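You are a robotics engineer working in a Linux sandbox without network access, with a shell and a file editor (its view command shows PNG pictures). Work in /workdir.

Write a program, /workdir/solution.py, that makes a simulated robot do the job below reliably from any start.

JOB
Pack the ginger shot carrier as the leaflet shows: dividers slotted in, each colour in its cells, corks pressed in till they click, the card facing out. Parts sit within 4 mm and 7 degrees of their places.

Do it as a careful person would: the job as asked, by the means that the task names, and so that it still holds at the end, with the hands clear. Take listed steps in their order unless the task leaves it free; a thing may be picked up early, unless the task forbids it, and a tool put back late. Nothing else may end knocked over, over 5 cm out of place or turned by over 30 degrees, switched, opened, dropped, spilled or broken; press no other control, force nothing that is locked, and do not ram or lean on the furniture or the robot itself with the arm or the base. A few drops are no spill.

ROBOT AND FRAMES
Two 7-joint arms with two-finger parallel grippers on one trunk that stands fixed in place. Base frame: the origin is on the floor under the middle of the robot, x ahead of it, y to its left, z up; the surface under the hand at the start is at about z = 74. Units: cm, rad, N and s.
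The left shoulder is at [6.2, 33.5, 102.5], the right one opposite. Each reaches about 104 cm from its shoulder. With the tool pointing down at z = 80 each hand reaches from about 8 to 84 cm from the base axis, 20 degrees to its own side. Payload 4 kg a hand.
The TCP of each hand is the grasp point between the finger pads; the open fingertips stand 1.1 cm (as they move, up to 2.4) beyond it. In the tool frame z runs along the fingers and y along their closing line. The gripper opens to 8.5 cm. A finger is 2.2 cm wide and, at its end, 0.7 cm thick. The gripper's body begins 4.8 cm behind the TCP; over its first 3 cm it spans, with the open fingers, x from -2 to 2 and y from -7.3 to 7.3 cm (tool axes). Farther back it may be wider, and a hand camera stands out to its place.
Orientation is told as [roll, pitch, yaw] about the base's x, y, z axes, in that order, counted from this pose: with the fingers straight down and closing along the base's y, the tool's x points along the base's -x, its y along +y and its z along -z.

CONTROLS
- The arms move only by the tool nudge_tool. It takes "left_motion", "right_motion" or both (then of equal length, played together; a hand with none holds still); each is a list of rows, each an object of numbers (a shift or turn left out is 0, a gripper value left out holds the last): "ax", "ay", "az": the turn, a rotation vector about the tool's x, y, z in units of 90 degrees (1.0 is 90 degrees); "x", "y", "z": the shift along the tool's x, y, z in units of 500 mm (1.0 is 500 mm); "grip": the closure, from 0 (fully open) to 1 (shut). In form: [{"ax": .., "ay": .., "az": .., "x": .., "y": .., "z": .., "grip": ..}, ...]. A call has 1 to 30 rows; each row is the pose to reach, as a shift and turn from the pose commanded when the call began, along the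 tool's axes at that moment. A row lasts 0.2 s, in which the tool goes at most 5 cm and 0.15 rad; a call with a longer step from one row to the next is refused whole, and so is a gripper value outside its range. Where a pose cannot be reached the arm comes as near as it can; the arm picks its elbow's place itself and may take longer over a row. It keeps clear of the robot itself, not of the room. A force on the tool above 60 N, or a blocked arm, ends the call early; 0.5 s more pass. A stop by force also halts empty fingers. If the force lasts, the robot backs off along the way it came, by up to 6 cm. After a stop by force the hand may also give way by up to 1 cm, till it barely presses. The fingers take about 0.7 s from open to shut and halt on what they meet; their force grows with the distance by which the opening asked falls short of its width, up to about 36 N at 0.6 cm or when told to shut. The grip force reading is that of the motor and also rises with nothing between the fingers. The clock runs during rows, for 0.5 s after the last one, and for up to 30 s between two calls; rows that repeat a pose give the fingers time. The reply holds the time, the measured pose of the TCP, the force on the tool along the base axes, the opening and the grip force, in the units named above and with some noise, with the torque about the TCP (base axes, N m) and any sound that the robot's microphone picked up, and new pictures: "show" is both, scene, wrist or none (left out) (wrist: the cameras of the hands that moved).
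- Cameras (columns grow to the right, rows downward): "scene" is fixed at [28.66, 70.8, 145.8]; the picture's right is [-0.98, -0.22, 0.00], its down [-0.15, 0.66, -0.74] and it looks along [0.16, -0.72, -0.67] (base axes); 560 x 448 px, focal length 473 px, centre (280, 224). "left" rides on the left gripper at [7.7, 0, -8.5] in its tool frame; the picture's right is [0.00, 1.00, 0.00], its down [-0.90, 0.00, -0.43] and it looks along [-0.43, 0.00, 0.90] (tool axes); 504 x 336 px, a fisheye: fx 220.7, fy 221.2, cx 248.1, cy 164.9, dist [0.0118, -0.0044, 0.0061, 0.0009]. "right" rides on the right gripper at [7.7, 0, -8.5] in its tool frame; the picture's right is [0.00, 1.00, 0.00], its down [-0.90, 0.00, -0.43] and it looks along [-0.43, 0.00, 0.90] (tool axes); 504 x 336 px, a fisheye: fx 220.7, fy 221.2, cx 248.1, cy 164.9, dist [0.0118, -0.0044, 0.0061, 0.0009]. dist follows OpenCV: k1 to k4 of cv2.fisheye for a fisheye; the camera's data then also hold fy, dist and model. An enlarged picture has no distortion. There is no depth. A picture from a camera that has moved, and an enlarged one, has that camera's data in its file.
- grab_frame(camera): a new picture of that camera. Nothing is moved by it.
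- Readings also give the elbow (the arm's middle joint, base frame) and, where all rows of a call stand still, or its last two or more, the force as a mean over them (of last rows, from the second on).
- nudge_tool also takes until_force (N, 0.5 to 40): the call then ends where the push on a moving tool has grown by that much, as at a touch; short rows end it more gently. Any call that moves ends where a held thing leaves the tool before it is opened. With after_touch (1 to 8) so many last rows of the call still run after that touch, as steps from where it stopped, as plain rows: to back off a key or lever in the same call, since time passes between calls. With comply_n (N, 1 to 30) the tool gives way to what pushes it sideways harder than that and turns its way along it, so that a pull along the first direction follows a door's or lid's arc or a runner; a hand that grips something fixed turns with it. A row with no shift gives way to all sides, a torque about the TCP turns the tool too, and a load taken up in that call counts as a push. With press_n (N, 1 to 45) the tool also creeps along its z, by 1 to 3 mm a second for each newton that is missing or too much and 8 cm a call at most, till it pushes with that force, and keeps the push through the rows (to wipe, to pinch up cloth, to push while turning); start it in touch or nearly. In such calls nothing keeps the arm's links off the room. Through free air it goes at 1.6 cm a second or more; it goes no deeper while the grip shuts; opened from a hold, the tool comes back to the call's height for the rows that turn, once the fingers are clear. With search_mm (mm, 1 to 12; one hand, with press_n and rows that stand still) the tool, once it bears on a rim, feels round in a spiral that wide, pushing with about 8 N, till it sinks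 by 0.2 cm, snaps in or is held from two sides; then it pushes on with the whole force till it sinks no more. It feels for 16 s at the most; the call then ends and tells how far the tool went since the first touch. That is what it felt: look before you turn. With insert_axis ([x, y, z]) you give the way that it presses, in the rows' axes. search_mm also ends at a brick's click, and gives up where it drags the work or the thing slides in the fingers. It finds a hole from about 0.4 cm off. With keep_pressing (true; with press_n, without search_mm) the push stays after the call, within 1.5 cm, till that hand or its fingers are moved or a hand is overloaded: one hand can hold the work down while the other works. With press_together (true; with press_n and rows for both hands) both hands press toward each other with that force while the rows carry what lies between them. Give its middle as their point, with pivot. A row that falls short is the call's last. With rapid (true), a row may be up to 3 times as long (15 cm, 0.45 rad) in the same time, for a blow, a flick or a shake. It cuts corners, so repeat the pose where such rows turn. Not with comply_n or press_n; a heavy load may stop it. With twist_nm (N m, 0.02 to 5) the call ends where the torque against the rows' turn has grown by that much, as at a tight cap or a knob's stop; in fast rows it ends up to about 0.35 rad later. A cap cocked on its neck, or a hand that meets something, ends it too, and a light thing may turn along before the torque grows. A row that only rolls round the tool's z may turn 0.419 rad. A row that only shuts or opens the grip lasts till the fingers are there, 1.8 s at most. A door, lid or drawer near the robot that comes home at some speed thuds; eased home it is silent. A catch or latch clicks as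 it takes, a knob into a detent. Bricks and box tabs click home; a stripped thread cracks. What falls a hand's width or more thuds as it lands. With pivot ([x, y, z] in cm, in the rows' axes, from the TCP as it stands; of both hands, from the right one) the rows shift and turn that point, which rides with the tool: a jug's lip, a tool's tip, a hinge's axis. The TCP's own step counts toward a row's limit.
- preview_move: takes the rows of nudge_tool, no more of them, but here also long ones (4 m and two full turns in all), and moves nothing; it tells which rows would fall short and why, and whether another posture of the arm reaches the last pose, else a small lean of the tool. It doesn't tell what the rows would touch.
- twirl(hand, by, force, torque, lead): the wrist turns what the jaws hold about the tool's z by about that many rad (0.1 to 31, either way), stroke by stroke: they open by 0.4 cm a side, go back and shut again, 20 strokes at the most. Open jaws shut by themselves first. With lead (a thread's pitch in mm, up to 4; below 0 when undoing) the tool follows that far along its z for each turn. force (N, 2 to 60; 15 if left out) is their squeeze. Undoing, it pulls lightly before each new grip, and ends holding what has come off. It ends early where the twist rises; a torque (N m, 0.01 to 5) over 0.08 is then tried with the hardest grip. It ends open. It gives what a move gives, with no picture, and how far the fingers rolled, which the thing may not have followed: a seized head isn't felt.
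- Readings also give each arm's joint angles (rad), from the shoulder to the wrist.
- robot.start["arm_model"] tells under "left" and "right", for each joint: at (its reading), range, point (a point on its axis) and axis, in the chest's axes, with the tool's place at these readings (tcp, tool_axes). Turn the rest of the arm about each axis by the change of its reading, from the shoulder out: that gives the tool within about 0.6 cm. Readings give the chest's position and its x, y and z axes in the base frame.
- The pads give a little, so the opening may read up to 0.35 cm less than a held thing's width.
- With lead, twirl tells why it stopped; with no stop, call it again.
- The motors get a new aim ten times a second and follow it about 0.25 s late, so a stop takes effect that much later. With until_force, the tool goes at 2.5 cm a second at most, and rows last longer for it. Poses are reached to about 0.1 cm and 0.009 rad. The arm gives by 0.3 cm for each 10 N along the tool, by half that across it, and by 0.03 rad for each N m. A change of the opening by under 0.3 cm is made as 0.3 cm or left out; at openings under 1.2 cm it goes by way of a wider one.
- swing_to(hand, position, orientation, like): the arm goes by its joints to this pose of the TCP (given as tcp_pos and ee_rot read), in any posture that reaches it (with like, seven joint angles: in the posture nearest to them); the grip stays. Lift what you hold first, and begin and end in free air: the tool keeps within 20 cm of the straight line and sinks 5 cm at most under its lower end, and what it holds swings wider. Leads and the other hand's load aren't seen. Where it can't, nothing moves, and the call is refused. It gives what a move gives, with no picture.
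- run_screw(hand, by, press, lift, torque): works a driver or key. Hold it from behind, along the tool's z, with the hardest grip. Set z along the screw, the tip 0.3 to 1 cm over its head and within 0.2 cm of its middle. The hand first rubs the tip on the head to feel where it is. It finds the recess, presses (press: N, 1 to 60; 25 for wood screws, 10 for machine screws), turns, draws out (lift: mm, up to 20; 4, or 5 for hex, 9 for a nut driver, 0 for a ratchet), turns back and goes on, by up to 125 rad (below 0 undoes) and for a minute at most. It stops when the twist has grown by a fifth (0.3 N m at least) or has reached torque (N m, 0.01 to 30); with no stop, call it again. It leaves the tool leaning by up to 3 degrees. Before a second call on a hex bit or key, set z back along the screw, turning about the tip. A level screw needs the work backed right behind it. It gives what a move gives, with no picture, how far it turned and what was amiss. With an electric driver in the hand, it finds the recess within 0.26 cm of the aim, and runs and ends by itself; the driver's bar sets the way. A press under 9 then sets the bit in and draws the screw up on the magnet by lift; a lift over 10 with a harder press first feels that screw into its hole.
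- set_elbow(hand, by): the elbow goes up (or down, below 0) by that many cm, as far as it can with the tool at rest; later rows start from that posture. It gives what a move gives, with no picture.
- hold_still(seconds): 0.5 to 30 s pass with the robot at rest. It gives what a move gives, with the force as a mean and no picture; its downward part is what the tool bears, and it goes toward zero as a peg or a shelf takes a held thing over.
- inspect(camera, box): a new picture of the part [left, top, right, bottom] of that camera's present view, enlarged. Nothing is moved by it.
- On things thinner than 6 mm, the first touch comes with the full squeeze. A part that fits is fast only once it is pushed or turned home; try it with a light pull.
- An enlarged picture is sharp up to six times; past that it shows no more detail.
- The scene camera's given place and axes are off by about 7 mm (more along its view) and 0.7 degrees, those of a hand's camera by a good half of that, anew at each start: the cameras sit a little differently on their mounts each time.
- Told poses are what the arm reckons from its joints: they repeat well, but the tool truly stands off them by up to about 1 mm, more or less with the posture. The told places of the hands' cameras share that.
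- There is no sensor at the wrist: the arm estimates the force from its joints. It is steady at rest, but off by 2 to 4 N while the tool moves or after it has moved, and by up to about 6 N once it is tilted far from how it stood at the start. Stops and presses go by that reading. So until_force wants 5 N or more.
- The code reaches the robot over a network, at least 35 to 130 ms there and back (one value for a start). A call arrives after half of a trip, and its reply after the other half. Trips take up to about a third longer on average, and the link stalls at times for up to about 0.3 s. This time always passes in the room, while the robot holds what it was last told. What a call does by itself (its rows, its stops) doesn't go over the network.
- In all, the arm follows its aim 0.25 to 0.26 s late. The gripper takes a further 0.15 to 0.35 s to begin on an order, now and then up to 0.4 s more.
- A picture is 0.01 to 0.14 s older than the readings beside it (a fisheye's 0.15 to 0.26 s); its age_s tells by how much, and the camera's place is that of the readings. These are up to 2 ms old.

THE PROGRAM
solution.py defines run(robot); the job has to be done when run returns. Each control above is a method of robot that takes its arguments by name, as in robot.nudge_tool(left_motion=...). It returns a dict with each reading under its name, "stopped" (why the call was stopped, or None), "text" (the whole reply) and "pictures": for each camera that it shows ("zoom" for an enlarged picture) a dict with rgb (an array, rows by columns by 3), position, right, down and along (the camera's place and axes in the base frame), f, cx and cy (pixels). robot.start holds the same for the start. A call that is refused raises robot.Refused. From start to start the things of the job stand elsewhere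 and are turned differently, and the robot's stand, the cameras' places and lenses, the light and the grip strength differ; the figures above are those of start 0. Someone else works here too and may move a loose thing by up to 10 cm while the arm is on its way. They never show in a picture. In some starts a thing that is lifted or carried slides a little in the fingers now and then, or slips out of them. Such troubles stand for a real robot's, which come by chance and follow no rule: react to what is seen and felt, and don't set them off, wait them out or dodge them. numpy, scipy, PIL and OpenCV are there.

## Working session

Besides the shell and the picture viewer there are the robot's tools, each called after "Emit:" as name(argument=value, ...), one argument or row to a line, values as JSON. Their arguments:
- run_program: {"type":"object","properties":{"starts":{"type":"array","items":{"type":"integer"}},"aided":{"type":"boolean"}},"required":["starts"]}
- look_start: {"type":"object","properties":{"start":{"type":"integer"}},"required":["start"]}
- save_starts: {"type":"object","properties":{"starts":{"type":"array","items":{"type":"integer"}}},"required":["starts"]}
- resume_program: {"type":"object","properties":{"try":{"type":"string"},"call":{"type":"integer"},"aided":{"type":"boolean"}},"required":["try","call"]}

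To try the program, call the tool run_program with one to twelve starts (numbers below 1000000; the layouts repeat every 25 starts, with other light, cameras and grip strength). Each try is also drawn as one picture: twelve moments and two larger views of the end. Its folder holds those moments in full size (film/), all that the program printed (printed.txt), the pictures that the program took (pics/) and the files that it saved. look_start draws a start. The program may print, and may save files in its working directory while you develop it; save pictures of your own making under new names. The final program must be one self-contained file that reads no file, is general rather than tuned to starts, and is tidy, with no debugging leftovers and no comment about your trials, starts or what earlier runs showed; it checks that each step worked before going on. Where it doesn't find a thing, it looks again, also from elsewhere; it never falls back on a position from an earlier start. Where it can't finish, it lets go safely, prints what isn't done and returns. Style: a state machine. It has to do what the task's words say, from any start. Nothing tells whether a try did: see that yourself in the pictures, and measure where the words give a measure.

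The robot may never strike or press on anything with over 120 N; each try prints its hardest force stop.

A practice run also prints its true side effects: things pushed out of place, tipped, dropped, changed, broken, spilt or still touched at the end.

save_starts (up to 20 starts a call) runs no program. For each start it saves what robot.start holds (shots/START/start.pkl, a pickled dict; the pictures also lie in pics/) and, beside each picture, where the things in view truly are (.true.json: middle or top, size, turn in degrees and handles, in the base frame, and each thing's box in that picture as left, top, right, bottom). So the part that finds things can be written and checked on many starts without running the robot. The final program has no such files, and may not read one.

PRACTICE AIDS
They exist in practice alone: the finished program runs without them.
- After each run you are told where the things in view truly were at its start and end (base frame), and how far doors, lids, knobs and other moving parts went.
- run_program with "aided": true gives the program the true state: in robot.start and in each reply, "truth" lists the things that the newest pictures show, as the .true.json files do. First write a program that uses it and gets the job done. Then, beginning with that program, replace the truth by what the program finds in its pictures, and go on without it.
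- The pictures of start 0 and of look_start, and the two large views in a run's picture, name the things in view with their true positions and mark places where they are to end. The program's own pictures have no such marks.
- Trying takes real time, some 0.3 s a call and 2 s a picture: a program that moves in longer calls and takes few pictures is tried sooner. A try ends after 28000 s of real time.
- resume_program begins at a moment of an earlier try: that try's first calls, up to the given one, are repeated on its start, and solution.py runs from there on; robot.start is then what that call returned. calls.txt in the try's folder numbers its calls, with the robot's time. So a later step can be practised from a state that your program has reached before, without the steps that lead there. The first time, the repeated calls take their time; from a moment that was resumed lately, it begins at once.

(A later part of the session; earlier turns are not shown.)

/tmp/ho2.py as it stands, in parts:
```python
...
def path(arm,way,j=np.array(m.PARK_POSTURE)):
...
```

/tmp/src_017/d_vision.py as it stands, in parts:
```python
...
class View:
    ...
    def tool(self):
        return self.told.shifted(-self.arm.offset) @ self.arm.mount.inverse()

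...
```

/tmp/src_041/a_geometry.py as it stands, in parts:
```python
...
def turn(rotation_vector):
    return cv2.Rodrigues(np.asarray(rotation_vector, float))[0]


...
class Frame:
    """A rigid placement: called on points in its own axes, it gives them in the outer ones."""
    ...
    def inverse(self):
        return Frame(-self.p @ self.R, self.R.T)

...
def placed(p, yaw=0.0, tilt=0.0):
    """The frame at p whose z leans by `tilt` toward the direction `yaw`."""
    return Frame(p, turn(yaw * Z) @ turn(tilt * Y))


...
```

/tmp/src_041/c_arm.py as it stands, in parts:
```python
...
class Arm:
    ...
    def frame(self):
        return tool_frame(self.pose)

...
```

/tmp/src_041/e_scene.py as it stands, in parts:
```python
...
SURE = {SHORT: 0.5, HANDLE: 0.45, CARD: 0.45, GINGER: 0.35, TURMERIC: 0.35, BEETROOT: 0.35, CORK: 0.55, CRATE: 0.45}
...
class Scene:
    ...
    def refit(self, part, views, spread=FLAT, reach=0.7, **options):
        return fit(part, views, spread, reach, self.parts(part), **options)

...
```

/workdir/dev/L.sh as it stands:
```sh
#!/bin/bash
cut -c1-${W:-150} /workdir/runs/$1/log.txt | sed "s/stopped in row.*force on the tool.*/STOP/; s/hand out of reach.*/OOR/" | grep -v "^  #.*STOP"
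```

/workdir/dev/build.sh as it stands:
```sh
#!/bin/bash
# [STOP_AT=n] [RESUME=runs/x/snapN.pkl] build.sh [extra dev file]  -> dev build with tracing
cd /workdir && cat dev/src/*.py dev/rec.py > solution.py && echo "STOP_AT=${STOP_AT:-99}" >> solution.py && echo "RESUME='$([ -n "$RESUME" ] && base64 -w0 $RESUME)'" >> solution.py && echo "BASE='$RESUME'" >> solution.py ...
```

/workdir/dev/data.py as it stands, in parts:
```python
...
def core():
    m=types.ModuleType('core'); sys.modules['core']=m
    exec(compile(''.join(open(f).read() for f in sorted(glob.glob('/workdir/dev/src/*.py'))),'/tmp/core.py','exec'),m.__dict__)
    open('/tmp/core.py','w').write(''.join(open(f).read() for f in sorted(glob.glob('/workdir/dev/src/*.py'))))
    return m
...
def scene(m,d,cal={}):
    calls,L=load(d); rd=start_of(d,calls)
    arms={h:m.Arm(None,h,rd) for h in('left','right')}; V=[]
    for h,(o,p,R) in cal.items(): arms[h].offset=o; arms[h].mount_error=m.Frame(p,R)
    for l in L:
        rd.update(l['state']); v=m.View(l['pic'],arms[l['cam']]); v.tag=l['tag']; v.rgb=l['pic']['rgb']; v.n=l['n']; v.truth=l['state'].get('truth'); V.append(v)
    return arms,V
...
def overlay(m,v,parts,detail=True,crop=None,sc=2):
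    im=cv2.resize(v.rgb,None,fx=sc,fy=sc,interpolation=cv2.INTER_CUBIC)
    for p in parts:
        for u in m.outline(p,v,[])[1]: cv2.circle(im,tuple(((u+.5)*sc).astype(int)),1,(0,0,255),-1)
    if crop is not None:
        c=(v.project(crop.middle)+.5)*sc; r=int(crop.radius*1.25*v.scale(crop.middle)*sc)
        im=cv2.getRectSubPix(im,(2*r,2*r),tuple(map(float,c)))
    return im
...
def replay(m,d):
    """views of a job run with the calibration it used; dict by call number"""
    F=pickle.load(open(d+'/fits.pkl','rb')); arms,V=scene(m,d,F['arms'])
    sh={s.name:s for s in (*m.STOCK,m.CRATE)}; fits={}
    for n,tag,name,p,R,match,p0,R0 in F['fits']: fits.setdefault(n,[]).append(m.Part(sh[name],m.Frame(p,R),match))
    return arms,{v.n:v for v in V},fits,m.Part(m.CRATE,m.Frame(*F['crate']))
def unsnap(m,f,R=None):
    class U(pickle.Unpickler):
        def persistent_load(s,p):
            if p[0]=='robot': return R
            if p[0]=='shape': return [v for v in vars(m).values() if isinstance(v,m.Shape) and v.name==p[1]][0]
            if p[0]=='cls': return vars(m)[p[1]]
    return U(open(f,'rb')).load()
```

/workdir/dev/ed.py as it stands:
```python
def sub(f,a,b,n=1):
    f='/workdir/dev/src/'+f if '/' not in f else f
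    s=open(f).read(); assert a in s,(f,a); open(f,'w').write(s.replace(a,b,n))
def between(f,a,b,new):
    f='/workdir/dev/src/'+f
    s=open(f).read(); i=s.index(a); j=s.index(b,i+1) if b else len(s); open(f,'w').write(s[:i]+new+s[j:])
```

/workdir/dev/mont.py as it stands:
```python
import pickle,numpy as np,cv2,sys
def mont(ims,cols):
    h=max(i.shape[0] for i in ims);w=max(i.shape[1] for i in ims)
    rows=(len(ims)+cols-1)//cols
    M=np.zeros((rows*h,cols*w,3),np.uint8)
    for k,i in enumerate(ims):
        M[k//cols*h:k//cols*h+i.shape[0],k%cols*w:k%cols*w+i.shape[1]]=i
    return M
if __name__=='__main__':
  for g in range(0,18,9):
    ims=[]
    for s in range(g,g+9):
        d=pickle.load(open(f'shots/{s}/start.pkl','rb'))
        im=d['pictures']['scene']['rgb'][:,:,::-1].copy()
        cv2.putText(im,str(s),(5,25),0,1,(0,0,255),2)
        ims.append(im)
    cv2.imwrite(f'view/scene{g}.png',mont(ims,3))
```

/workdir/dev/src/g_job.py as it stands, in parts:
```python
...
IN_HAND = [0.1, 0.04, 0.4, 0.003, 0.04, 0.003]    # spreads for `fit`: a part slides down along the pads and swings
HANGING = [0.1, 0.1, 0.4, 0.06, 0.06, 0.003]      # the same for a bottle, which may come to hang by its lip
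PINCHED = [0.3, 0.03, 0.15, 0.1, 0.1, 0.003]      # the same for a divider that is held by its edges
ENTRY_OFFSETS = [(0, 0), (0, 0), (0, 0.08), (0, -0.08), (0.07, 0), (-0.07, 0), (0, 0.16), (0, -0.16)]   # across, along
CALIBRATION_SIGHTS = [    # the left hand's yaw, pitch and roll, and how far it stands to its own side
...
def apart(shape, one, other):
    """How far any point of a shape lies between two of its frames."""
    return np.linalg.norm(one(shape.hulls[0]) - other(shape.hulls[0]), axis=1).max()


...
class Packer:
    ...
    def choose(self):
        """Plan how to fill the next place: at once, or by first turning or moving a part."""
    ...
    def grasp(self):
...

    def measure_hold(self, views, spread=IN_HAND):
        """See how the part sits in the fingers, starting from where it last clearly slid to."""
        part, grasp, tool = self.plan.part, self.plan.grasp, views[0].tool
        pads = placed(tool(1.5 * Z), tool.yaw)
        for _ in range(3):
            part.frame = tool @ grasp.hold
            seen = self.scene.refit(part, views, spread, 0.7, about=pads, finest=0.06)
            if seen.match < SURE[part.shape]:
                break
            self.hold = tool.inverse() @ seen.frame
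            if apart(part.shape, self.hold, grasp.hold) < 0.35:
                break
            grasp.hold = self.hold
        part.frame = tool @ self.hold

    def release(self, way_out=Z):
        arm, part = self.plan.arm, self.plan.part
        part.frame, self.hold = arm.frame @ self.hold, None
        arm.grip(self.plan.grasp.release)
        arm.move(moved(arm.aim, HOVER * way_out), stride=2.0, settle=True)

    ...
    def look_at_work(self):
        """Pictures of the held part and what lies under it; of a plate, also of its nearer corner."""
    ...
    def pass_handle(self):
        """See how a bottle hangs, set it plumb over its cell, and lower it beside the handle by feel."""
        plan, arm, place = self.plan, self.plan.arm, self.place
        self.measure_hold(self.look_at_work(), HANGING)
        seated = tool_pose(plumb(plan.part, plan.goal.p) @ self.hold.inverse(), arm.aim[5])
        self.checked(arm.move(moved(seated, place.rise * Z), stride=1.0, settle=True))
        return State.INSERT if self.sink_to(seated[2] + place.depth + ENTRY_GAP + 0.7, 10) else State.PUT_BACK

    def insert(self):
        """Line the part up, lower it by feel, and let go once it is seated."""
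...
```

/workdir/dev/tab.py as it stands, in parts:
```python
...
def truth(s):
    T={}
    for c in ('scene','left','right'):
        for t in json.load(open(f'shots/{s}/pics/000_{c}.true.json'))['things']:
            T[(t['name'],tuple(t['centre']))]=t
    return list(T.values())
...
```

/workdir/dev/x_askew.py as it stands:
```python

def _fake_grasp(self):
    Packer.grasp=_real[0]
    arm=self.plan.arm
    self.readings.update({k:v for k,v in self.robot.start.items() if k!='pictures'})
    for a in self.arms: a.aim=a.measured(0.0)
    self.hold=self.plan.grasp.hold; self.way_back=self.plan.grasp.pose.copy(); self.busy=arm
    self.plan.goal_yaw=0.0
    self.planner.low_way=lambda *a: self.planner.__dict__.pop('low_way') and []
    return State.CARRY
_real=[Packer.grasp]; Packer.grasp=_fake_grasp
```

```bash
cd /workdir; cat dev/data.py; sed -n 1,40p dev/whysnap.py; cat dev/P
```

```text
import pickle,cv2,glob,numpy as np,sys,os
sys.path.insert(0,'/workdir/dev')
from mont import mont
def zooms(d): return sorted(glob.glob(d+'/pics/*_zoom.png'),key=lambda f:int(os.path.basename(f).split('_')[0]))
def joined(d):
    calls=pickle.load(open(d+'/calls.pkl','rb')); k=sum(c[0]=='inspect' for c in calls); fs=zooms(d); fs=fs[len(fs)-k:]
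    if os.path.exists(d+'/base.txt'):
        b=open(d+'/base.txt').read().strip(); n=int(b.split('snap')[1][:-4]); c0,f0=joined('/workdir/'+os.path.dirname(b)); c0=c0[:n+1]
        calls=c0+calls[1:]; fs=f0[:sum(c[0]=='inspect' for c in c0)]+fs
    return calls,fs
def load(d):
    calls,fs=joined(d); state=dict(calls[0][2]); out=[]
    for i,(name,kw,r,tag) in enumerate(calls):
        state={**state,**{k:v for k,v in r.items() if k!='pictures'}}
        if name=='inspect':
            p=dict(r['pictures']['zoom']); p['rgb']=cv2.imread(fs[len(out)])[:,:,::-1].copy()
            out.append(dict(pic=p,cam=kw['camera'],tag=tag,state=state,n=i))
    return calls,out
def show(ims,name='a',cols=6,size=300):
    cv2.imwrite(f'/workdir/view/{name}.png',mont([cv2.resize(np.ascontiguousarray(im if im.ndim==3 else np.dstack([im]*3))[:,:,::-1].clip(0,255).astype(np.uint8),(size,size),interpolation=cv2.INTER_AREA) for im in ims],cols))
import types
FLIP=False
def core():
    m=types.ModuleType('core'); sys.modules['core']=m
    exec(compile(''.join(open(f).read() for f in sorted(glob.glob('/workdir/dev/src/*.py'))),'/tmp/core.py','exec'),m.__dict__)
    open('/tmp/core.py','w').write(''.join(open(f).read() for f in sorted(glob.glob('/workdir/dev/src/*.py'))))
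    return m
np.set_printoptions(precision=3,suppress=True,linewidth=170)
def start_of(d,calls):
    st=dict(calls[0][2]); st['pictures']={k:dict(v,rgb=np.zeros((336,504,3) if k!='scene' else (448,560,3),np.uint8)) for k,v in st['pictures'].items()}
    return st
def scene(m,d,cal={}):
    calls,L=load(d); rd=start_of(d,calls)
    arms={h:m.Arm(None,h,rd) for h in('left','right')}; V=[]
    for h,(o,p,R) in cal.items(): arms[h].offset=o; arms[h].mount_error=m.Frame(p,R)
    for l in L:
        rd.update(l['state']); v=m.View(l['pic'],arms[l['cam']]); v.tag=l['tag']; v.rgb=l['pic']['rgb']; v.n=l['n']; v.truth=l['state'].get('truth'); V.append(v)
    return arms,V
def truth_parts(m,T):
    T=T['things'] if isinstance(T,dict) else T; out=[]
    for t in T:
        n=t['name']; sh={'shor':m.SHORT,'hand':m.HANDLE,'labe':m.CARD,'ging':m.GINGER,'turm':m.TURMERIC,'beet':m.BEETROOT,'cork':m.CORK}.get(n[:4])
        if sh is None: continue
        f=m.placed((0,0,0),np.radians(t['yaw']+90+(180 if FLIP and sh in m.BOTTLES else 0)),np.radians(t['tilt'])); f.p=np.array(t['centre'])-f.R[:,2]*np.vstack(sh.hulls)[:,2].max()/2
        out.append(m.Part(sh,f))
    return out
def overlay(m,v,parts,detail=True,crop=None,sc=2):
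    im=cv2.resize(v.rgb,None,fx=sc,fy=sc,interpolation=cv2.INTER_CUBIC)
    for p in parts:
        for u in m.outline(p,v,[])[1]: cv2.circle(im,tuple(((u+.5)*sc).astype(int)),1,(0,0,255),-1)
    if crop is not None:
        c=(v.project(crop.middle)+.5)*sc; r=int(crop.radius*1.25*v.scale(crop.middle)*sc)
        im=cv2.getRectSubPix(im,(2*r,2*r),tuple(map(float,c)))
    return im
def calibrated(m,d):
    arms,V=scene(m,d); T=truth_parts(m,pickle.load(open(d+'/truth.pkl','rb')))
    C=[t for t in T if t.shape is m.CARD][0].frame.p-[14.5,0,0]
    for h,a in arms.items():
        vs=[v for v in V if v.arm is a and v.tag!='close' and v.shows(C[None]+[0,0,4])[0]]
        c=m.Part(m.CRATE,m.placed(C)); sp=[2,2,1,1e-4,1e-4,.1]
        c=m.fit(c,vs,sp,1.5,calibrate=True); c=m.fit(c,vs,sp,.2,calibrate=True); a.offset=c.frame.p-C
    return arms,V,T,m.Part(m.CRATE,m.placed(C))
def replay(m,d):
    """views of a job run with the calibration it used; dict by call number"""
    F=pickle.load(open(d+'/fits.pkl','rb')); arms,V=scene(m,d,F['arms'])
    sh={s.name:s for s in (*m.STOCK,m.CRATE)}; fits={}
    for n,tag,name,p,R,match,p0,R0 in F['fits']: fits.setdefault(n,[]).append(m.Part(sh[name],m.Frame(p,R),match))
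    return arms,{v.n:v for v in V},fits,m.Part(m.CRATE,m.Frame(*F['crate']))
def unsnap(m,f,R=None):
    class U(pickle.Unpickler):
        def persistent_load(s,p):
            if p[0]=='robot': return R
            if p[0]=='shape': return [v for v in vars(m).values() if isinstance(v,m.Shape) and v.name==p[1]][0]
            if p[0]=='cls': return vars(m)[p[1]]
    return U(open(f,'rb')).load()
"""whysnap.py snap : count why plans fail at a snapshot"""
import sys; sys.path.insert(0,'/workdir/dev')
import why,mock
from data import *
m=mock.m
P=unsnap(m,sys.argv[1]); print([(p.shape.name[:2],p.middle.round(1).tolist(),round(p.frame.tilt,2),round(p.frame.yaw,2)) for p in P.scene.loose],P.scene.origin.p); why.explain(P)
#!/bin/bash
cd /workdir/dev; PYTHONPATH=$PYTHONPATH:/workdir/dev python3 "$@"
```

View /workdir/runs/045_start2001/pics/311_zoom.png

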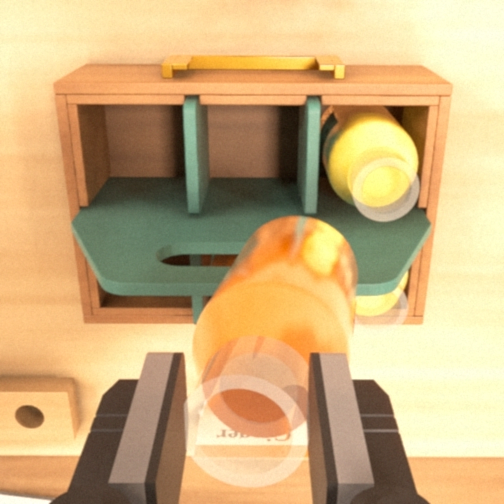

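```bash
cd /workdir/dev; cat > hang.py <<'E'
from data import *
import itertools,time
m=core()
d='/workdir/runs/045_start2001'
arms,V,fits,crate=replay(m,d)
P=unsnap(m,'/workdir/runs/042_start2001/snap255.pkl'); P.choose()
plan=P.plan; part=plan.part
for n in (257,299):
    v=V[n]; tool=v.tool; pads=m.placed(tool(1.5*m.Z),tool.yaw)
    T=[t for t in v.truth['things'] if 'turm' in t['name']] if isinstance(v.truth,dict) else [t for t in v.truth if 'turm' in t['name']]
    t=max(T,key=lambda t:t['centre'][2])
    for sp in (m.IN_HAND,m.HANGING):
      for a,b in itertools.product((-.12,0,.12),repeat=2):
        part.frame=pads@m.Frame(R=m.turn((a,b,0)))@pads.inverse()@tool@plan.grasp.hold
        t0=time.process_time()
        s=P.scene.refit(part,[v],sp,0.7,about=pads,finest=0.06)
        print(n,sp[3],a,b,f"m{s.match:.2f} n{s.points} T{np.degrees(s.frame.tilt):.1f}",s.frame(4.6*m.Z)-t['centre'],f"{time.process_time()-t0:.3f}")
E
./P hang.py
```

```text
257 0.003 -0.12 -0.12 m0.20 n78 T8.9 [-0.516 -1.022  0.411] 0.026
257 0.003 -0.12 0 m0.22 n80 T6.8 [-1.06  -1.016  0.502] 0.023
257 0.003 -0.12 0.12 m0.25 n83 T9.8 [-1.441 -0.985  0.874] 0.024
257 0.003 0 -0.12 m0.18 n79 T6.1 [-0.452 -0.685  0.418] 0.022
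257 0.003 0 0 m0.21 n78 T0.5 [-1.048 -0.649  0.441] 0.022
257 0.003 0 0.12 m0.21 n82 T5.6 [-1.412 -0.599  0.926] 0.022
257 0.003 0.12 -0.12 m0.20 n81 T10.7 [-0.383 -0.004  0.652] 0.022
257 0.003 0.12 0 m0.23 n82 T7.1 [-0.987 -0.079  0.87 ] 0.021
257 0.003 0.12 0.12 m0.22 n84 T9.0 [-1.345 -0.097  0.875] 0.021
257 0.06 -0.12 -0.12 m0.28 n77 T6.0 [-0.56  -0.417  0.458] 0.022
257 0.06 -0.12 0 m0.23 n81 T4.5 [-1.078 -0.821  0.485] 0.022
257 0.06 -0.12 0.12 m0.27 n85 T8.7 [-1.411 -0.879  0.86 ] 0.022
257 0.06 0 -0.12 m0.45 n83 T10.9 [-0.437  0.113  0.592] 0.021
257 0.06 0 0 m0.20 n78 T1.9 [-1.045 -0.686  0.406] 0.022
257 0.06 0 0.12 m0.22 n86 T8.9 [-1.577 -0.346  0.631] 0.022
257 0.06 0.12 -0.12 m0.44 n82 T10.9 [-0.412  0.107  0.561] 0.022
257 0.06 0.12 0 m0.28 n84 T7.9 [-0.999 -0.019  0.796] 0.022
257 0.06 0.12 0.12 m0.27 n84 T9.8 [-1.306 -0.062  0.869] 0.022
299 0.003 -0.12 -0.12 m0.23 n78 T8.3 [ 0.229 -0.306 -0.216] 0.027
299 0.003 -0.12 0 m0.28 n79 T7.2 [-0.227 -0.371  0.012] 0.022
299 0.003 -0.12 0.12 m0.28 n85 T9.4 [-0.546 -0.42   0.056] 0.023
299 0.003 0 -0.12 m0.34 n74 T6.6 [0.264 0.025 0.02 ] 0.021
299 0.003 0 0 m0.73 n78 T0.1 [-0.115  0.034 -0.04 ] 0.022
299 0.003 0 0.12 m0.32 n79 T4.5 [-0.407 -0.018 -0.   ] 0.022
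299 0.003 0.12 -0.12 m0.29 n78 T7.3 [0.053 0.402 0.002] 0.022
299 0.003 0.12 0 m0.29 n80 T6.7 [-0.139  0.477  0.024] 0.022
299 0.003 0.12 0.12 m0.25 n83 T8.9 [-0.531  0.469  0.073] 0.022
299 0.06 -0.12 -0.12 m0.35 n78 T5.2 [ 0.207 -0.018 -0.096] 0.022
299 0.06 -0.12 0 m0.74 n77 T0.1 [-0.116  0.037 -0.04 ] 0.022
299 0.06 -0.12 0.12 m0.28 n82 T6.2 [-0.36   0.022  0.14 ] 0.022
299 0.06 0 -0.12 m0.42 n76 T5.4 [ 0.186 -0.051  0.012] 0.021
299 0.06 0 0 m0.74 n77 T0.1 [-0.116  0.037 -0.04 ] 0.021
299 0.06 0 0.12 m0.49 n75 T1.6 [-0.08   0.047  0.165] 0.022
299 0.06 0.12 -0.12 m0.35 n81 T6.4 [ 0.26   0.063 -0.219] 0.021
299 0.06 0.12 0 m0.74 n77 T0.2 [-0.117  0.037 -0.04 ] 0.022
299 0.06 0.12 0.12 m0.31 n83 T7.6 [-0.479  0.381  0.056] 0.022
```

```bash
cd /workdir/dev; cat > /tmp/e2.py <<'E'
import sys; sys.path.insert(0,'/workdir/dev')
from ed import *
between('g_job.py','    def measure_hold(','    def release(','''    def measure_hold(self, views, spread=IN_HAND, swings=(0,)):
        """See how the part sits in the fingers, starting from where it last clearly slid to and from its swings."""
        part, grasp, tool = self.plan.part, self.plan.grasp, views[0].tool
        pads = placed(tool(1.5 * Z), tool.yaw)

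        def fit_from(swing):
            part.frame = pads @ Frame(R=turn((*swing, 0))) @ pads.inverse() @ tool @ grasp.hold
            return self.scene.refit(part, views, spread, 0.7, about=pads, finest=0.06)

        for _ in range(3):
            seen = max(map(fit_from, itertools.product(swings, repeat=2)), key=lambda fitted: fitted.match)
            if seen.match < SURE[part.shape]:
                break
            self.hold = tool.inverse() @ seen.frame
            if apart(part.shape, self.hold, grasp.hold) < 0.35:
                break
            grasp.hold = self.hold
        part.frame = tool @ self.hold

''')
sub('g_job.py','self.measure_hold(self.look_at_work(), HANGING)','self.measure_hold(self.look_at_work(), HANGING, swings=(0, -0.11, 0.11))')
E
python3 /tmp/e2.py; cat > hang.py <<'E'
from data import *
import itertools,time
m=core()
d='/workdir/runs/045_start2001'
arms,V,fits,crate=replay(m,d)
for n in (257,299):
    P=unsnap(m,'/workdir/runs/042_start2001/snap255.pkl'); P.choose()
    plan=P.plan; part=plan.part; P.hold=plan.grasp.hold
    v=V[n]
    T=[t for t in (v.truth['things'] if isinstance(v.truth,dict) else v.truth) if 'turm' in t['name']]
    t=max(T,key=lambda t:t['centre'][2])
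    r=P.scene.refit
    def refit(*a,**k):
        s=r(*a,**k); print('   ',f"m{s.match:.2f} T{np.degrees(s.frame.tilt):.1f}",s.frame(4.6*m.Z)-t['centre']); return s
    P.scene.refit=refit
    P.measure_hold([v],m.HANGING,(0,-.11,.11))
    print(n,f"T{np.degrees(part.frame.tilt):.1f}",part.frame(4.6*m.Z)-t['centre'])
E
./P hang.py
```

```text
    m0.20 T1.9 [-1.045 -0.686  0.406]
    m0.44 T10.9 [-0.436  0.113  0.592]
    m0.25 T8.8 [-1.545 -0.308  0.596]
    m0.23 T4.5 [-1.076 -0.824  0.486]
    m0.20 T5.1 [-0.536 -0.368  0.431]
    m0.24 T9.0 [-1.456 -0.914  0.568]
    m0.29 T7.9 [-0.989 -0.014  0.779]
    m0.39 T11.0 [-0.477  0.093  0.769]
    m0.26 T8.1 [-1.249 -0.086  0.894]
    m0.46 T10.7 [-0.371  0.102  0.487]
    m0.34 T13.6 [-0.203  0.073  0.357]
    m0.33 T7.9 [-0.973  0.013  0.51 ]
    m0.35 T10.8 [-0.375  0.091  0.651]
    m0.38 T12.6 [-0.146 -0.002  0.409]
    m0.26 T3.2 [-0.908 -0.155  0.621]
    m0.30 T12.9 [-0.458  0.156  0.437]
    m0.37 T14.2 [-0.102  0.057  0.205]
    m0.32 T12.5 [-0.842  0.293  0.825]
257 T10.7 [-0.371  0.102  0.487]
    m0.74 T0.1 [-0.116  0.037 -0.04 ]
    m0.44 T5.0 [0.162 0.089 0.011]
    m0.49 T1.6 [-0.081  0.047  0.166]
    m0.74 T0.1 [-0.117  0.036 -0.038]
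    m0.35 T5.1 [ 0.214 -0.018 -0.099]
    m0.42 T2.1 [-0.058  0.056  0.18 ]
    m0.74 T0.2 [-0.116  0.037 -0.04 ]
    m0.35 T6.5 [ 0.27   0.065 -0.226]
    m0.32 T7.6 [-0.486  0.383  0.061]
299 T0.1 [-0.117  0.036 -0.038]
```

```bash
cd /workdir/dev; cat > hang2.py <<'E'
from data import *
import itertools,time
m=core()
d='/workdir/runs/045_start2001'
arms,V,fits,crate=replay(m,d)
P=unsnap(m,'/workdir/runs/042_start2001/snap255.pkl'); P.choose()
plan=P.plan; part=plan.part; P.hold=plan.grasp.hold
v=V[257]; tool=v.tool; pads=m.placed(tool(1.5*m.Z),tool.yaw)
T=[t for t in (v.truth['things'] if isinstance(v.truth,dict) else v.truth) if 'turm' in t['name']]
t=max(T,key=lambda t:t['centre'][2]); print(t, tool.p, (tool@P.hold)(4.6*m.Z))
R=[]
for a,b,dz in itertools.product((-.12,0,.12),(-.2,-.12,0,.12),(0,.4,.8)):
    part.frame=pads@m.Frame(-dz*m.Z,m.turn((a,b,0)))@pads.inverse()@tool@plan.grasp.hold
    s=P.scene.refit(part,[v],m.HANGING,0.7,about=pads,finest=0.06); R.append((s.match,a,b,dz,s))
R.sort(key=lambda r:-r[0])
for mm,a,b,dz,s in R[:10]: print(a,b,dz,f"m{s.match:.2f} T{np.degrees(s.frame.tilt):.1f}",s.frame(4.6*m.Z)-t['centre'],tool.inverse()(s.frame(9.2*m.Z)))
cv2.imwrite('/workdir/view/a.png',m.np.ascontiguousarray(overlay(m,v,[R[0][4]])[:,:,::-1]))
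E
./P hang2.py
```

```text
{'name': 'turmeric shot bottle', 'centre': [46.3, -3.2, 93.9], 'size': [3.8, 3.8, 9.2], 'yaw': 108.0, 'tilt': 11, 'foot_top_z': [88.9, 98.9]} [45.346 -3.822 99.936] [45.335 -3.813 94.529]
0.12 -0.12 0.8 m0.59 T11.2 [-0.232  0.07   0.149] [-0.24  -0.059  1.374]
0.12 -0.12 0.4 m0.53 T11.2 [-0.271  0.075  0.211] [-0.18  -0.04   1.311]
0 -0.12 0.4 m0.46 T11.0 [-0.371  0.102  0.409] [-0.036  0.033  1.113]
0.12 -0.2 0 m0.45 T11.5 [-0.335  0.065  0.302] [-0.079 -0.054  1.226]
0 -0.12 0 m0.45 T10.9 [-0.437  0.113  0.592] [0.021 0.05  0.927]
0.12 -0.12 0 m0.44 T10.9 [-0.412  0.107  0.561] [-0.024  0.032  0.958]
0.12 -0.2 0.8 m0.42 T12.9 [-0.348  0.126 -0.195] [0.131 0.031 1.748]
0 -0.2 0.4 m0.36 T13.3 [-0.09  -0.024  0.257] [0.074 0.113 1.303]
0 -0.2 0 m0.34 T12.9 [-0.173 -0.026  0.481] [0.107 0.084 1.071]
0.12 -0.2 0.4 m0.34 T13.9 [-0.19   0.063  0.313] [0.098 0.002 1.257]
```

```bash
cd /workdir/dev; cat > /tmp/e3.py <<'E'
import sys; sys.path.insert(0,'/workdir/dev')
from ed import *
between('g_job.py','    def measure_hold(','        for _ in range(3):\n            seen = max(','''    def measure_hold(self, views, spread=IN_HAND, slides=(Frame(),)):
        """See how the part sits in the fingers, starting from each of the slides after its last clear one."""
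        part, grasp, tool = self.plan.part, self.plan.grasp, views[0].tool
        pads = placed(tool(1.5 * Z), tool.yaw)

        def fit_from(slide):
            part.frame = pads @ slide @ pads.inverse() @ tool @ grasp.hold
            return self.scene.refit(part, views, spread, 0.7, about=pads, finest=0.06)

''')
sub('g_job.py','max(map(fit_from, itertools.product(swings, repeat=2)), key','max(map(fit_from, slides), key')
sub('g_job.py','HANGING, swings=(0, -0.11, 0.11))','HANGING, BOTTLE_SLIDES)')
sub('g_job.py','ENTRY_OFFSETS = [','''BOTTLE_SLIDES = [Frame(-down * Z, turn((*lean, 0)))
                 for down in (0, 0.7) for lean in itertools.product((0, -0.11, 0.11), repeat=2)]
ENTRY_OFFSETS = [''')
E
python3 /tmp/e3.py; sed -i 's/(0,-.11,.11))/m.BOTTLE_SLIDES)/; /P.scene.refit=refit/d' hang.py; ./P hang.py; cd /workdir;  STOP_AT=7 RESUME=runs/042_start2001/snap255.pkl dev/build.sh dev/x_askew.py
```

```text
257 T11.0 [-0.131  0.068 -0.01 ]
299 T0.1 [-0.117  0.036 -0.038]
2178 solution.py
```

Emit:
resume_program(
  try="041_start2001",
  call=269,
  aided=true,
)

```text
start 2001: the program ran to its end; ended at 420 s after 14 calls; force stops 0; side effects: none; picture: runs/046_start2001/film.png
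truly, at the start (base frame, cm): short divider middle [53.0, 29.0, 78.1], turned -90.0 degrees; short divider middle [53.0, 15.0, 78.1], turned -90.0 degrees; handle divider middle [62.0, 22.0, 81.2], turned -90.0 degrees; ginger shot bottle middle [37.1, -17.5, 79.6], turned 45.0 degrees; ginger shot bottle middle [57.9, 11.1, 79.6], turned 112.0 degrees; turmeric shot bottle middle [53.6, -50.1, 75.9], turned -176.0 degrees; turmeric shot bottle middle [35.5, -26.3, 79.6], turned -109.0 degrees; beetroot shot bottle middle [39.9, 16.8, 79.6], turned -143.0 degrees; beetroot shot bottle middle [33.7, -37.9, 79.6], turned -164.0 degrees; label card middle [62.5, -4.0, 77.6], turned -90.0 degrees; cork stopper middle [37.3, -2.4, 76.3], turned 157.0 degrees; cork stopper middle [53.2, -26.5, 76.3], turned 5.0 degrees; cork stopper middle [42.8, -24.1, 76.3], turned 127.0 degrees; cork stopper middle [38.5, -44.0, 76.3], turned 134.0 degrees; cork stopper middle [44.8, -32.9, 76.3], turned -141.0 degrees; cork stopper middle [51.6, -37.4, 76.3], turned 73.0 degrees
truly, at the end (base frame, cm): short divider middle [48.1, -1.5, 78.7], turned -180.0 degrees; short divider middle [48.1, -6.5, 78.7], turned 0.0 degrees; handle divider middle [48.1, -4.0, 81.8], turned -90.0 degrees; ginger shot bottle middle [50.6, 1.2, 80.2], turned -45.0 degrees; ginger shot bottle middle [45.5, 1.1, 80.2], turned 23.0 degrees; turmeric shot bottle middle [45.5, -3.9, 80.2], turned 108.0 degrees; turmeric shot bottle middle [50.5, -4.1, 80.2], turned 161.0 degrees; beetroot shot bottle middle [39.9, 16.8, 79.6], turned -143.0 degrees; beetroot shot bottle middle [33.7, -37.9, 79.6], turned -164.0 degrees; label card middle [62.5, -4.0, 77.6], turned -90.0 degrees; cork stopper middle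 [37.3, -2.4, 76.3], turned 157.0 degrees; cork stopper middle [53.2, -26.5, 76.3], turned 5.0 degrees; cork stopper middle [42.8, -24.1, 76.3], turned 127.0 degrees; cork stopper middle [38.5, -44.0, 76.3], turned 134.0 degrees; cork stopper middle [44.8, -32.9, 76.3], turned -141.0 degrees; cork stopper middle [51.6, -37.4, 76.3], turned 73.0 degrees
Not done: beetroot bottle, beetroot bottle, cork, cork, cork, cork, cork, cork, card
```

```bash
cd /workdir; W=170 dev/L.sh 046_start2001 | head -50
```

```text
== choose->GRASP #255 t397 cpu0.2 [6] right turm[ 32.91 -15.97  79.51] T0.0 m0.58 grasp[ 32.91 -15.97  84.91   0.     0.    -4.19] o4.1 packs=True goal[45.33 -3.9  75.46]
== grasp->CARRY #255 t397 cpu0.0 
== carry->PASS_HANDLE #256 t400 cpu0.0 
   fit#257 turm[45.29 -3.99 94.32] T1.4 m0.25 |err[-1.11 -0.69  0.42] T11 d[-0.13 -0.15 -0.19] rot[-1.69  2.06 -0.01]
   fit#257 turm[45.97 -3.15 94.38] T11.0 m0.47 |err[-0.43  0.15  0.48] T11 d[ 0.16  0.89 -0.15] rot[14.92 -0.75  0.11]
   fit#257 turm[45.19 -3.77 94.71] T2.9 m0.29 |err[-1.21 -0.47  0.81] T11 d[0.3  0.11 0.16] rot[ 1.27 -6.29  0.04]
   fit#257 turm[45.27 -4.12 94.37] T5.1 m0.24 |err[-1.13 -0.82  0.47] T11 d[-0.16  0.2  -0.17] rot[2.04 2.54 0.02]
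   fit#257 turm[45.75 -3.79 94.41] T5.4 m0.22 |err[-0.65 -0.49  0.51] T11 d[-0.09  0.6  -0.16] rot[8.52 1.89 0.04]
   fit#257 turm[44.94 -4.13 94.43] T8.1 m0.20 |err[-1.46 -0.83  0.53] T11 d[-0.03  0.19 -0.14] rot[2.   0.23 0.01]
   fit#257 turm[45.37 -3.26 94.64] T7.8 m0.29 |err[-1.03  0.04  0.74] T11 d[-0.05  0.2   0.1 ] rot[ 2.17  1.92 -0.03]
   fit#257 turm[45.94 -3.14 94.46] T11.1 m0.44 |err[-0.46  0.16  0.56] T11 d[ 0.13  0.34 -0.1 ] rot[ 3.97 -0.7  -0.02]
   fit#257 turm[44.9  -3.57 94.51] T9.0 m0.26 |err[-1.5  -0.27  0.61] T11 d[-0.07 -0.14 -0.06] rot[-0.78  0.61 -0.  ]
   fit#257 turm[45.7  -3.87 94.16] T2.9 m0.24 |err[-0.7  -0.57  0.26] T11 d[ 0.37 -0.02  0.34] rot[-1.07 -5.04  0.  ]
   fit#257 turm[46.11 -3.78 94.3 ] T10.0 m0.22 |err[-0.29 -0.48  0.4 ] T11 d[0.36 0.1  0.47] rot[ 0.82 -6.47  0.02]
   fit#257 turm[45.23 -3.96 94.26] T4.2 m0.23 |err[-1.17 -0.66  0.36] T11 d[ 0.31 -0.12  0.41] rot[-1.77 -3.9  -0.01]
   fit#257 turm[45.36 -4.1  93.99] T3.3 m0.24 |err[-1.04 -0.8   0.09] T11 d[-0.05  0.25  0.15] rot[5.01 1.04 0.01]
   fit#257 turm[45.77 -3.78 93.92] T5.9 m0.24 |err[-0.63 -0.48  0.02] T11 d[-0.07  0.6   0.05] rot[ 7.85  1.1  -0.04]
   fit#257 turm[45.36 -4.12 94.23] T5.3 m0.20 |err[-1.04 -0.82  0.33] T11 d[0.47 0.2  0.36] rot[ 2.35 -6.9  -0.  ]
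   fit#257 turm[45.77 -3.52 94.27] T7.2 m0.29 |err[-0.63 -0.22  0.37] T11 d[ 0.46 -0.1   0.43] rot[-0.8  -6.84 -0.01]
   fit#257 turm[46.1  -3.18 94.08] T11.4 m0.54 |err[-0.3   0.12  0.18] T11 d[0.28 0.31 0.22] rot[ 5.11 -0.17 -0.07]
   fit#257 turm[44.77 -3.62 93.62] T9.6 m0.26 |err[-1.63 -0.32 -0.28] T11 d[-0.24 -0.24 -0.24] rot[-3.99  3.97  0.01]
   fit#257 turm[46.21 -3.18 93.92] T11.2 m0.74 |err[-0.19  0.12  0.02] T11 d[ 0.09  0.   -0.16] rot[0.43 1.51 0.  ]
   fit#257 turm[46.44 -3.2  94.05] T13.9 m0.38 |err[0.04 0.1  0.15] T11 d[-0.19 -0.02 -0.14] rot[-0.04  4.3   0.01]
   fit#257 turm[45.94 -3.2  94.04] T10.2 m0.40 |err[-0.46  0.1   0.14] T11 d[ 0.39 -0.01  0.01] rot[ 0.26 -5.87 -0.01]
   fit#257 turm[46.21 -3.18 93.92] T11.1 m0.74 |err[-0.19  0.12  0.02] T11 d[ 0.09  0.61 -0.1 ] rot[11.43  1.55 -0.19]
   fit#257 turm[46.38 -3.27 93.94] T12.2 m0.39 |err[-0.02  0.03  0.04] T11 d[-0.25  0.45 -0.2 ] rot[ 6.    4.18 -0.  ]
   fit#257 turm[45.83 -3.17 94.36] T7.9 m0.31 |err[-0.57  0.13  0.46] T11 d[0.26 0.59 0.39] rot[ 7.73 -3.71 -0.02]
   fit#257 turm[46.21 -3.18 93.92] T11.2 m0.74 |err[-0.19  0.12  0.02] T11 d[ 0.09 -0.6  -0.29] rot[-10.55   1.5    0.03]
   fit#257 turm[46.38 -3.19 93.93] T14.6 m0.35 |err[-0.02  0.11  0.03] T11 d[-0.23 -0.59 -0.39] rot[-10.19   3.44  -0.08]
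   fit#257 turm[45.73 -3.01 94.34] T13.1 m0.29 |err[-0.67  0.29  0.44] T11 d[ 0.14 -0.36  0.19] rot[-4.72 -2.44  0.  ]
   fit#257 turm[46.18 -3.14 93.68] T11.8 m0.45 |err[-0.22  0.16 -0.22] T11 d[0.1  0.05 0.3 ] rot[-0.13 -1.26  0.  ]
   fit#257 turm[46.42 -3.19 93.92] T14.7 m0.39 |err[0.02 0.11 0.02] T11 d[-0.19 -0.    0.43] rot[ 0.23  2.59 -0.01]
   fit#257 turm[46.22 -3.18 93.9 ] T11.1 m0.75 |err[-0.18  0.12 -0.  ] T11 d[0.72 0.   0.57] rot[ 0.46 -9.36 -0.01]
   fit#257 turm[46.4  -3.25 93.84] T11.4 m0.37 |err[-0.    0.05 -0.06] T11 d[0.35 0.49 0.52] rot[ 7.12 -4.13 -0.03]
   fit#257 turm[46.7  -3.41 93.72] T14.6 m0.40 |err[ 0.3  -0.11 -0.18] T11 d[0.14 0.27 0.29] rot[ 2.33 -2.09  0.02]
   fit#257 turm[45.46 -3.07 93.19] T8.3 m0.23 |err[-0.94  0.23 -0.71] T11 d[-0.18  0.7  -0.08] rot[8.94 1.67 0.03]
   fit#257 turm[46.2  -3.15 93.58] T12.3 m0.38 |err[-0.2   0.15 -0.32] T11 d[ 0.12 -0.56  0.07] rot[-10.48  -1.96   0.05]
   fit#257 turm[46.46 -3.12 93.33] T15.8 m0.29 |err[ 0.06  0.18 -0.57] T11 d[-0.13 -0.51 -0.29] rot[-9.3   1.37 -0.02]
   fit#257 turm[45.77 -2.88 93.64] T13.8 m0.24 |err[-0.63  0.42 -0.26] T11 d[ 0.17 -0.22  0.19] rot[-3.43 -2.45  0.03]
== pass_handle->INSERT #259 t406 cpu0.8 
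   fit#260 turm[45.27 -3.79 87.51] T0.4 m0.66 |err[-0.23  0.11  0.11] T0 d[ 0.04 -0.01 -0.09] rot[ 0.2   1.14 -0.  ]
   fit#260 crat[47.93 -3.9  77.65] T0.0 m0.79 d[ 0.05 -0.   -0.  ] rot[-0.  -0.  -0.2]
   fit#263 turm[45.39 -3.88 86.76] T0.3 m0.67 |err[-0.21  0.12  0.16] T1 d[ 0.05 -0.   -0.08] rot[ 0.28  1.   -0.01]
   fit#263 crat[47.92 -3.9  77.67] T0.0 m0.79 d[-0.01 -0.    0.01] rot[-0.   -0.    0.01]
   move#264 e[ 0.    0.02 -0.    0.    0.    0.  ] F[ 0.6 -0.4 -2. ] M[0.15 0.01 0.02] o2.45 None
   move#265 e[-0.02  0.    1.08  0.   -0.2   0.  ] F[ 0.7 -1.1 -0.5] M[ 0.32 -0.02  0.07] o2.45 STOP
   grip#266 3.40 -> 3.4 f0.1
== insert->CHECK #267 t416 cpu0.2 
   fit#268 turm[45.4  -3.88 80.18] T0.4 m0.78 |err[-0.1   0.02 -0.02] T0 d[ 0.01 -0.04  0.12] rot[ 0.13  0.62 -0.08]
== check->CHOOSE #268 t416 cpu0.0 
```

```bash
cd /workdir; cat dev/src/*.py > solution.py; awk 'length>120' solution.py; python3 -W error -c "import solution; print('ok')"; rm -rf __pycache__; diff /tmp/solution_041.py solution.py; sed -n 1,12p dev/mock.py; tail -20 dev/mock.py; sed -n 1,50p dev/stress.py; nproc
```

```text
ok
1432a1433
> HANGING = [0.1, 0.1, 0.4, 0.06, 0.06, 0.003]      # the same for a bottle, which may come to hang by its lip
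1433a1435,1436
> BOTTLE_SLIDES = [Frame(-down * Z, turn((*lean, 0)))
>                  for down in (0, 0.7) for lean in itertools.product((0, -0.11, 0.11), repeat=2)]
1456a1460,1462
>         """How far above its goal a part arrives: a bottle stays over the handle, in case it hangs askew."""
>         if self.shape in BOTTLES:
>             return HANDLE.height + 2.0
1476a1483,1487
> def plumb(part, spot):
>     """The frame of a part with its foot on a spot, after the least turn that sets it upright."""
>     return Frame(spot, turn(np.cross(part.frame.R[:, 2], Z)) @ part.frame.R)
> 
> 
1491a1503
>     PASS_HANDLE = enum.auto()
1826c1838,1840
<         return State.INSERT if plan.packs else State.SET_DOWN
---
>         if not plan.packs:
>             return State.SET_DOWN
>         return State.PASS_HANDLE if part.shape in BOTTLES else State.INSERT
1828,1829c1842,1843
<     def measure_hold(self, views):
<         """See how the part sits in the fingers, starting from where it last clearly slid to."""
---
>     def measure_hold(self, views, spread=IN_HAND, slides=(Frame(),)):
>         """See how the part sits in the fingers, starting from each of the slides after its last clear one."""
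1831a1846,1850
> 
>         def fit_from(slide):
>             part.frame = pads @ slide @ pads.inverse() @ tool @ grasp.hold
>             return self.scene.refit(part, views, spread, 0.7, about=pads, finest=0.06)
> 
1833,1834c1852
<             part.frame = tool @ grasp.hold
<             seen = self.scene.refit(part, views, IN_HAND, 0.7, about=pads, finest=0.06)
---
>             seen = max(map(fit_from, slides), key=lambda fitted: fitted.match)
1885c1903
<         return Frame(spot, turn(np.cross(part.frame.R[:, 2], Z)) @ part.frame.R)
---
>         return plumb(part, spot)
1917a1936,1943
> 
>     def pass_handle(self):
>         """See how a bottle hangs, set it plumb over its cell, and lower it beside the handle by feel."""
>         plan, arm, place = self.plan, self.plan.arm, self.place
>         self.measure_hold(self.look_at_work(), HANGING, BOTTLE_SLIDES)
>         seated = tool_pose(plumb(plan.part, plan.goal.p) @ self.hold.inverse(), arm.aim[5])
>         self.checked(arm.move(moved(seated, place.rise * Z), stride=1.0, settle=True))
>         return State.INSERT if self.sink_to(seated[2] + place.depth + ENTRY_GAP + 0.7, 10) else State.PUT_BACK
"""Kinematic dry run of the state machine on the 25 layouts, with vision replaced by the truth."""
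import os; os.chdir('/workdir')
from data import *
import time,tab,traceback
from dataclasses import replace
m=core()
class Mock:
    class Refused(Exception): pass
    def __init__(s,start):
        s.start=start; s.rd={k:v for k,v in start.items()}; s.t=0; s.short=0; s.swings=0
        chest=m.Frame(start['chest position'],np.array(start['chest axes']).T)
        s.ch={h:m.Chain(start['arm_model'][h],chest) for h in('left','right')}
    m.find_crate=lambda v,h:m.Part(m.CRATE,m.placed(C)); m.fit=lambda p,*a,**k:replace(p,match=1,points=99)
    def fl(s,v): lp,ly=pickle.load(open('dev/leaflets.pkl','rb')).get(n,([25,3,-.6],0)); s.leaflet=m.Part(m.LEAFLET,m.placed(C+lp,ly)); s.loose=T
    m.Scene.find_leaflet=fl; m.Scene.drop_absent=lambda s,v:None; m.Scene.take_stock=lambda s,v,b=(),likely=():None
    P=R.P=m.Packer(R); log=[]; ch=P.choose; go=P.go
    def choose():
        if hook: hook(P,log)
        t=time.process_time(); r=ch(); dt=time.process_time()-t
        if r is m.State.GRASP:
            p=P.plan; log.append(f"{p.arm.side[0].upper() if p.packs else '('+p.arm.side[0]}{p.part.shape.name[:2]}"+(f"p{p.grasp.pose[4]:.1f}" if abs(p.grasp.pose[4])>.01 else '')+('' if p.packs else ')')+(f"[{dt:.0f}s]" if dt>5 else ''))
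            if verbose: print(log[-1],p.part.middle,p.grasp.pose,p.goal.p,p.goal_yaw,p.arm.joints)
        elif P.place: log.append('FAIL '+P.place.shape.name)
        return r
    P.choose=choose
    try: P.run()
    except Exception: print(traceback.format_exc()[-900:])
    print(n,f't{R.t:.0f} short{R.short} swings{R.swings}',' '.join(log),flush=True)
    return P
m.print=lambda *a:None
if __name__=='__main__':
    for n in sys.argv[1:]: dry(int(n),len(sys.argv)==2)
"""stress.py seed layouts : dry runs in which every round part is shifted by up to 10 cm just before its turn"""
import sys,mock,numpy as np
from dataclasses import replace
m=mock.m; seed=int(sys.argv[1])
for n in sys.argv[2:]:
    rng=np.random.default_rng(seed*100+int(n)); done=set()
    def hook(P,log):
        S=P.scene
        if not P.place or P.place.shape in m.PLATES: return
        ps=[p for p in S.loose if p.shape is P.place.shape]; ps.sort(key=lambda p:(p.frame.tilt>.3,np.linalg.norm(p.middle-S.crate.middle)))
        p=ps[0]
        if id(p) in done or P.place in done: return
        done.update((id(p),P.place))
        if m.RACK.within(S.origin).distance(p.middle[None])[0]<2: return
        for _ in range(50):
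            a=rng.uniform(0,6.28); d=rng.uniform(4,10)*np.array([np.cos(a),np.sin(a),0]); c=p.middle*[1,1,0]
            f=m.Frame(c+d,m.turn(rng.uniform(-.8,.8)*m.Z))@m.Frame(-c)@p.frame; q=replace(p,frame=f); pts=f(np.vstack(p.shape.hulls))
            if (abs(S.ground(pts)-S.ground(p.middle))<.1).all() and S.from_edge(pts).min()>1 and min(s.distance(pts).min() for s in [s for o in S.parts(p) for s in o.solids]+[m.RACK.within(S.origin)])>.7:
                p.frame=f; log.append(f"<{p.middle[0]:.0f},{p.middle[1]:.0f},T{np.degrees(f.tilt):.0f}>"); return
    mock.dry(int(n),False,hook)
2
```

```bash
cd /workdir/dev; (timeout 500 ./P mock.py 0 1 2 3 4 5 6 7 8 9 10 11 12 > /tmp/m1.txt 2>&1 & timeout 500 ./P mock.py 13 14 15 16 17 18 19 20 21 22 23 24 > /tmp/m2.txt 2>&1; wait); cat /tmp/m1.txt /tmp/m2.txt | cut -c1-190
```

```text
0 t693 short0 swings3 Lsh Lsh Lha Rgi Lgi Rtu Rtu Rbe Rbe Rcop0.3 Rco Rco (rcop0.8) (rcop0.6) Rco (rcop-0.8) (rcop-0.8) Rco (rco) (rcop-0.6) Rco Rca
1 t600 short0 swings3 Lsh Lsh Lha Rgi Lgi Rtu (rtu) (rtup-0.8) Rtu Lbe Rbe Rco Rco Rco Rco Rco Rco Rca
2 t571 short0 swings2 Lsh Lsh Lha Lgi Lgi Rtu Rtu Lbe Rbe Rco Rco Rcop0.3 Rcop-0.3 Rco (rcop0.5) Rco Rca
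3 t609 short0 swings3 Lsh Lsh Lha Rgi Lgi Ltu Rtu Rbe Lbe Rco Rco Rco Rco Rco (rcop0.3) (rcop-0.6) Rco Rca
4 t586 short0 swings2 Lsh Lsh Lha Lgi (lgi) (lgip-0.8) Lgi Rtu Rtu Lbe Rbe Rco Rco Rco Rco Rco Rco Rca
5 t658 short0 swings3 Lsh Lsh Lha Rgi Lgi Rtu (rtup0.8) Rtu Lbe Rbe Rco Lco Rco Rco (rcop-0.8) (rcop-0.6) Rco (rco) (rcop0.6) Rco Rca
6 t674 short0 swings4 Lsh Lsh Lha Lgi Lgi Rtu (rtu) (rtup0.6) Ltu Lbe Lbe Rco Rco Rco Rco (rcop-0.5) Rco (rcop-0.8) (rcop-0.6) Rco Rca
7 t613 short0 swings2 Lsh Lsh Lha Lgi Lgi Rtu Rtu Lbe Rbe Rco Rco Rco (rcop0.8) (rcop0.8) Rco (rco) (rcop-0.6) Rco FAIL cork FAIL cork FAIL cork
8 t634 short0 swings4 Lsh Lsh Lha Lgi Lgi Ltu (rtu) (ltup0.8) Ltu Rbe Rbep-0.3 Rco Rco Rco Rco Rco (rcop-0.3) Rco Rca
9 t596 short0 swings2 Lsh Lsh Lha Lgi Lgi Ltu Rtu Lbe (rbe) (rbep0.8) Rbe Rco Rco Rco Rcop-0.3 Rco Rco Rca
10 t695 short0 swings3 Lsh Lsh Lha Lgi Rgi Rtu (rtup0.2) (rtup0.6) Rtu Rbe (lbe) (lbep0.6) Lbe Rco Rco Rco Rco Rco (rcop-0.8) (rcop-0.6) Rco Rca
11 t584 short0 swings2 Lsh Lsh Lha Lgi Lgip-0.3 Rtu Rtu Lbe Rbep-0.3 Rco Rco Rco Rco Rco (rcop-0.3) Rco Rca
 state.name.lower())()
  File "/tmp/core.py", line 2014, in follow_crate
    self.scene.follow_crate(self.look_round(self.scene.crate.middle, 19, 34))
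    ~~~~~~~~~~~~~~~~~~~~~~~^^^^^^^^^^^^^^^^^^^^^^^^^^^^^^^^^^^^^^^^^^^^^^^^^^
  File "/tmp/core.py", line 836, in follow_crate
    for frame in [kept, *crate_guesses(views, self.origin.p[2])]:
                         ~~~~~~~~~~~~~^^^^^^^^^^^^^^^^^^^^^^^^^
  File "/tmp/core.py", line 755, in crate_guesses
    scores = scan(views, spots, inner @ spin.T, outer @ spin.T, (1, -1, -0.3))[0].clip(max=0.25).mean(1)
             ~~~~^^^^^^^^^^^^^^^^^^^^^^^^^^^^^^^^^^^^^^^^^^^^^^^^^^^^^^^^^^^^^
  File "/tmp/core.py", line 711, in scan
    near = np.flatnonzero((np.abs(view.project(spots) / view.size - 0.5) < 0.55 + np.abs(outer).max() / 30).all(1))
                                  ^^^^^^^^^^^^
AttributeError: 'V' object has no attribute 'project'

12 t504 short0 swings2 Lsh Lsh Lha Lgi Rgi Rtu Rtu Rbe Lbe Rco Rco Rcop0.3 Rco Rcop0.3
13 t612 short0 swings2 Lsh Lsh Lha Lgi Lgi Rtu Rtu Rbe Rbe Rco Rco Rco Rco Rco (rcop0.8) (rcop0.8) Rco Rca
14 t581 short0 swings2 Lsh Lsh Lha Rgi Lgi Rtu Rtu Lbe Rbe Rco Rco Rco Rco Rco (rcop0.5) Rco Rca
15 t637 short0 swings2 Lsh Lsh Lha Lgi Rgi Rtu Rtu Lbe Rbep-0.3 Rco Rco Rco Rco (rcop-0.8) (rcop-0.8) Rco (rcop-0.8) (rcop-0.8) Rco Rca
16 t608 short0 swings4 Lsh Lsh Lha Rgi Lgi Rtup-0.3 Rtu Lbe Rbe Rco Lco Rco Rcop-0.3 Rco (rcop0.8) (rcop-0.8) Rco Rca
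17 t562 short0 swings2 Lsh Lsh Lha Lgi Lgi Rtu Rtu Rbe Rbe Rco Rco Rco Rco Rco Rco Rca
18 t606 short0 swings3 Lsh Lsh Lha Rgi Lgi Rtu Rtu Lbe (rbep0.8) Rbe Rco Rco Rco Rco Rco Rco Rca
19 t635 short0 swings5 Lsh Lsh Lha Rgi Lgip-0.3 Rtu (rtup0.8) Ltu Rbe Lbe Rco Rcop-0.3 Rco Rco Rco Rco Rca
20 t606 short0 swings3 Lsh Lsh Lha Lgi Lgip-0.3 Rtu Rtup-0.3 Lbe (rbep0.8) Lbe Rco Rco Rco Rco Rco Rco Rca
21 t605 short0 swings2 Lsh Lsh Lha Rgi Lgi Ltu Rtu Rbe[12s] Lbe Rco Rco Rco Rco Rco (rcop0.3) Rco Rca
22 t585 short0 swings3 Lsh Lsh Lha Lgi Rgi Rtu Rtu Lbe Rbe Rco Rco Rco Rco Rco (rcop0.5) Rco Rca
23 t574 short0 swings2 Lsh Lsh Lha Lgi Rgip-0.3 Ltu Rtu Rbe Rbe Rco Rco Rco Rco Rco (rcop-0.1) Rco Rca
24 t601 short0 swings2 Lsh Lsh Lha Rgi Lgi Rtu Rtup-0.3 Rbe Rbe Rcop0.3 Rco Rco Rco Rco Rco Rca
```

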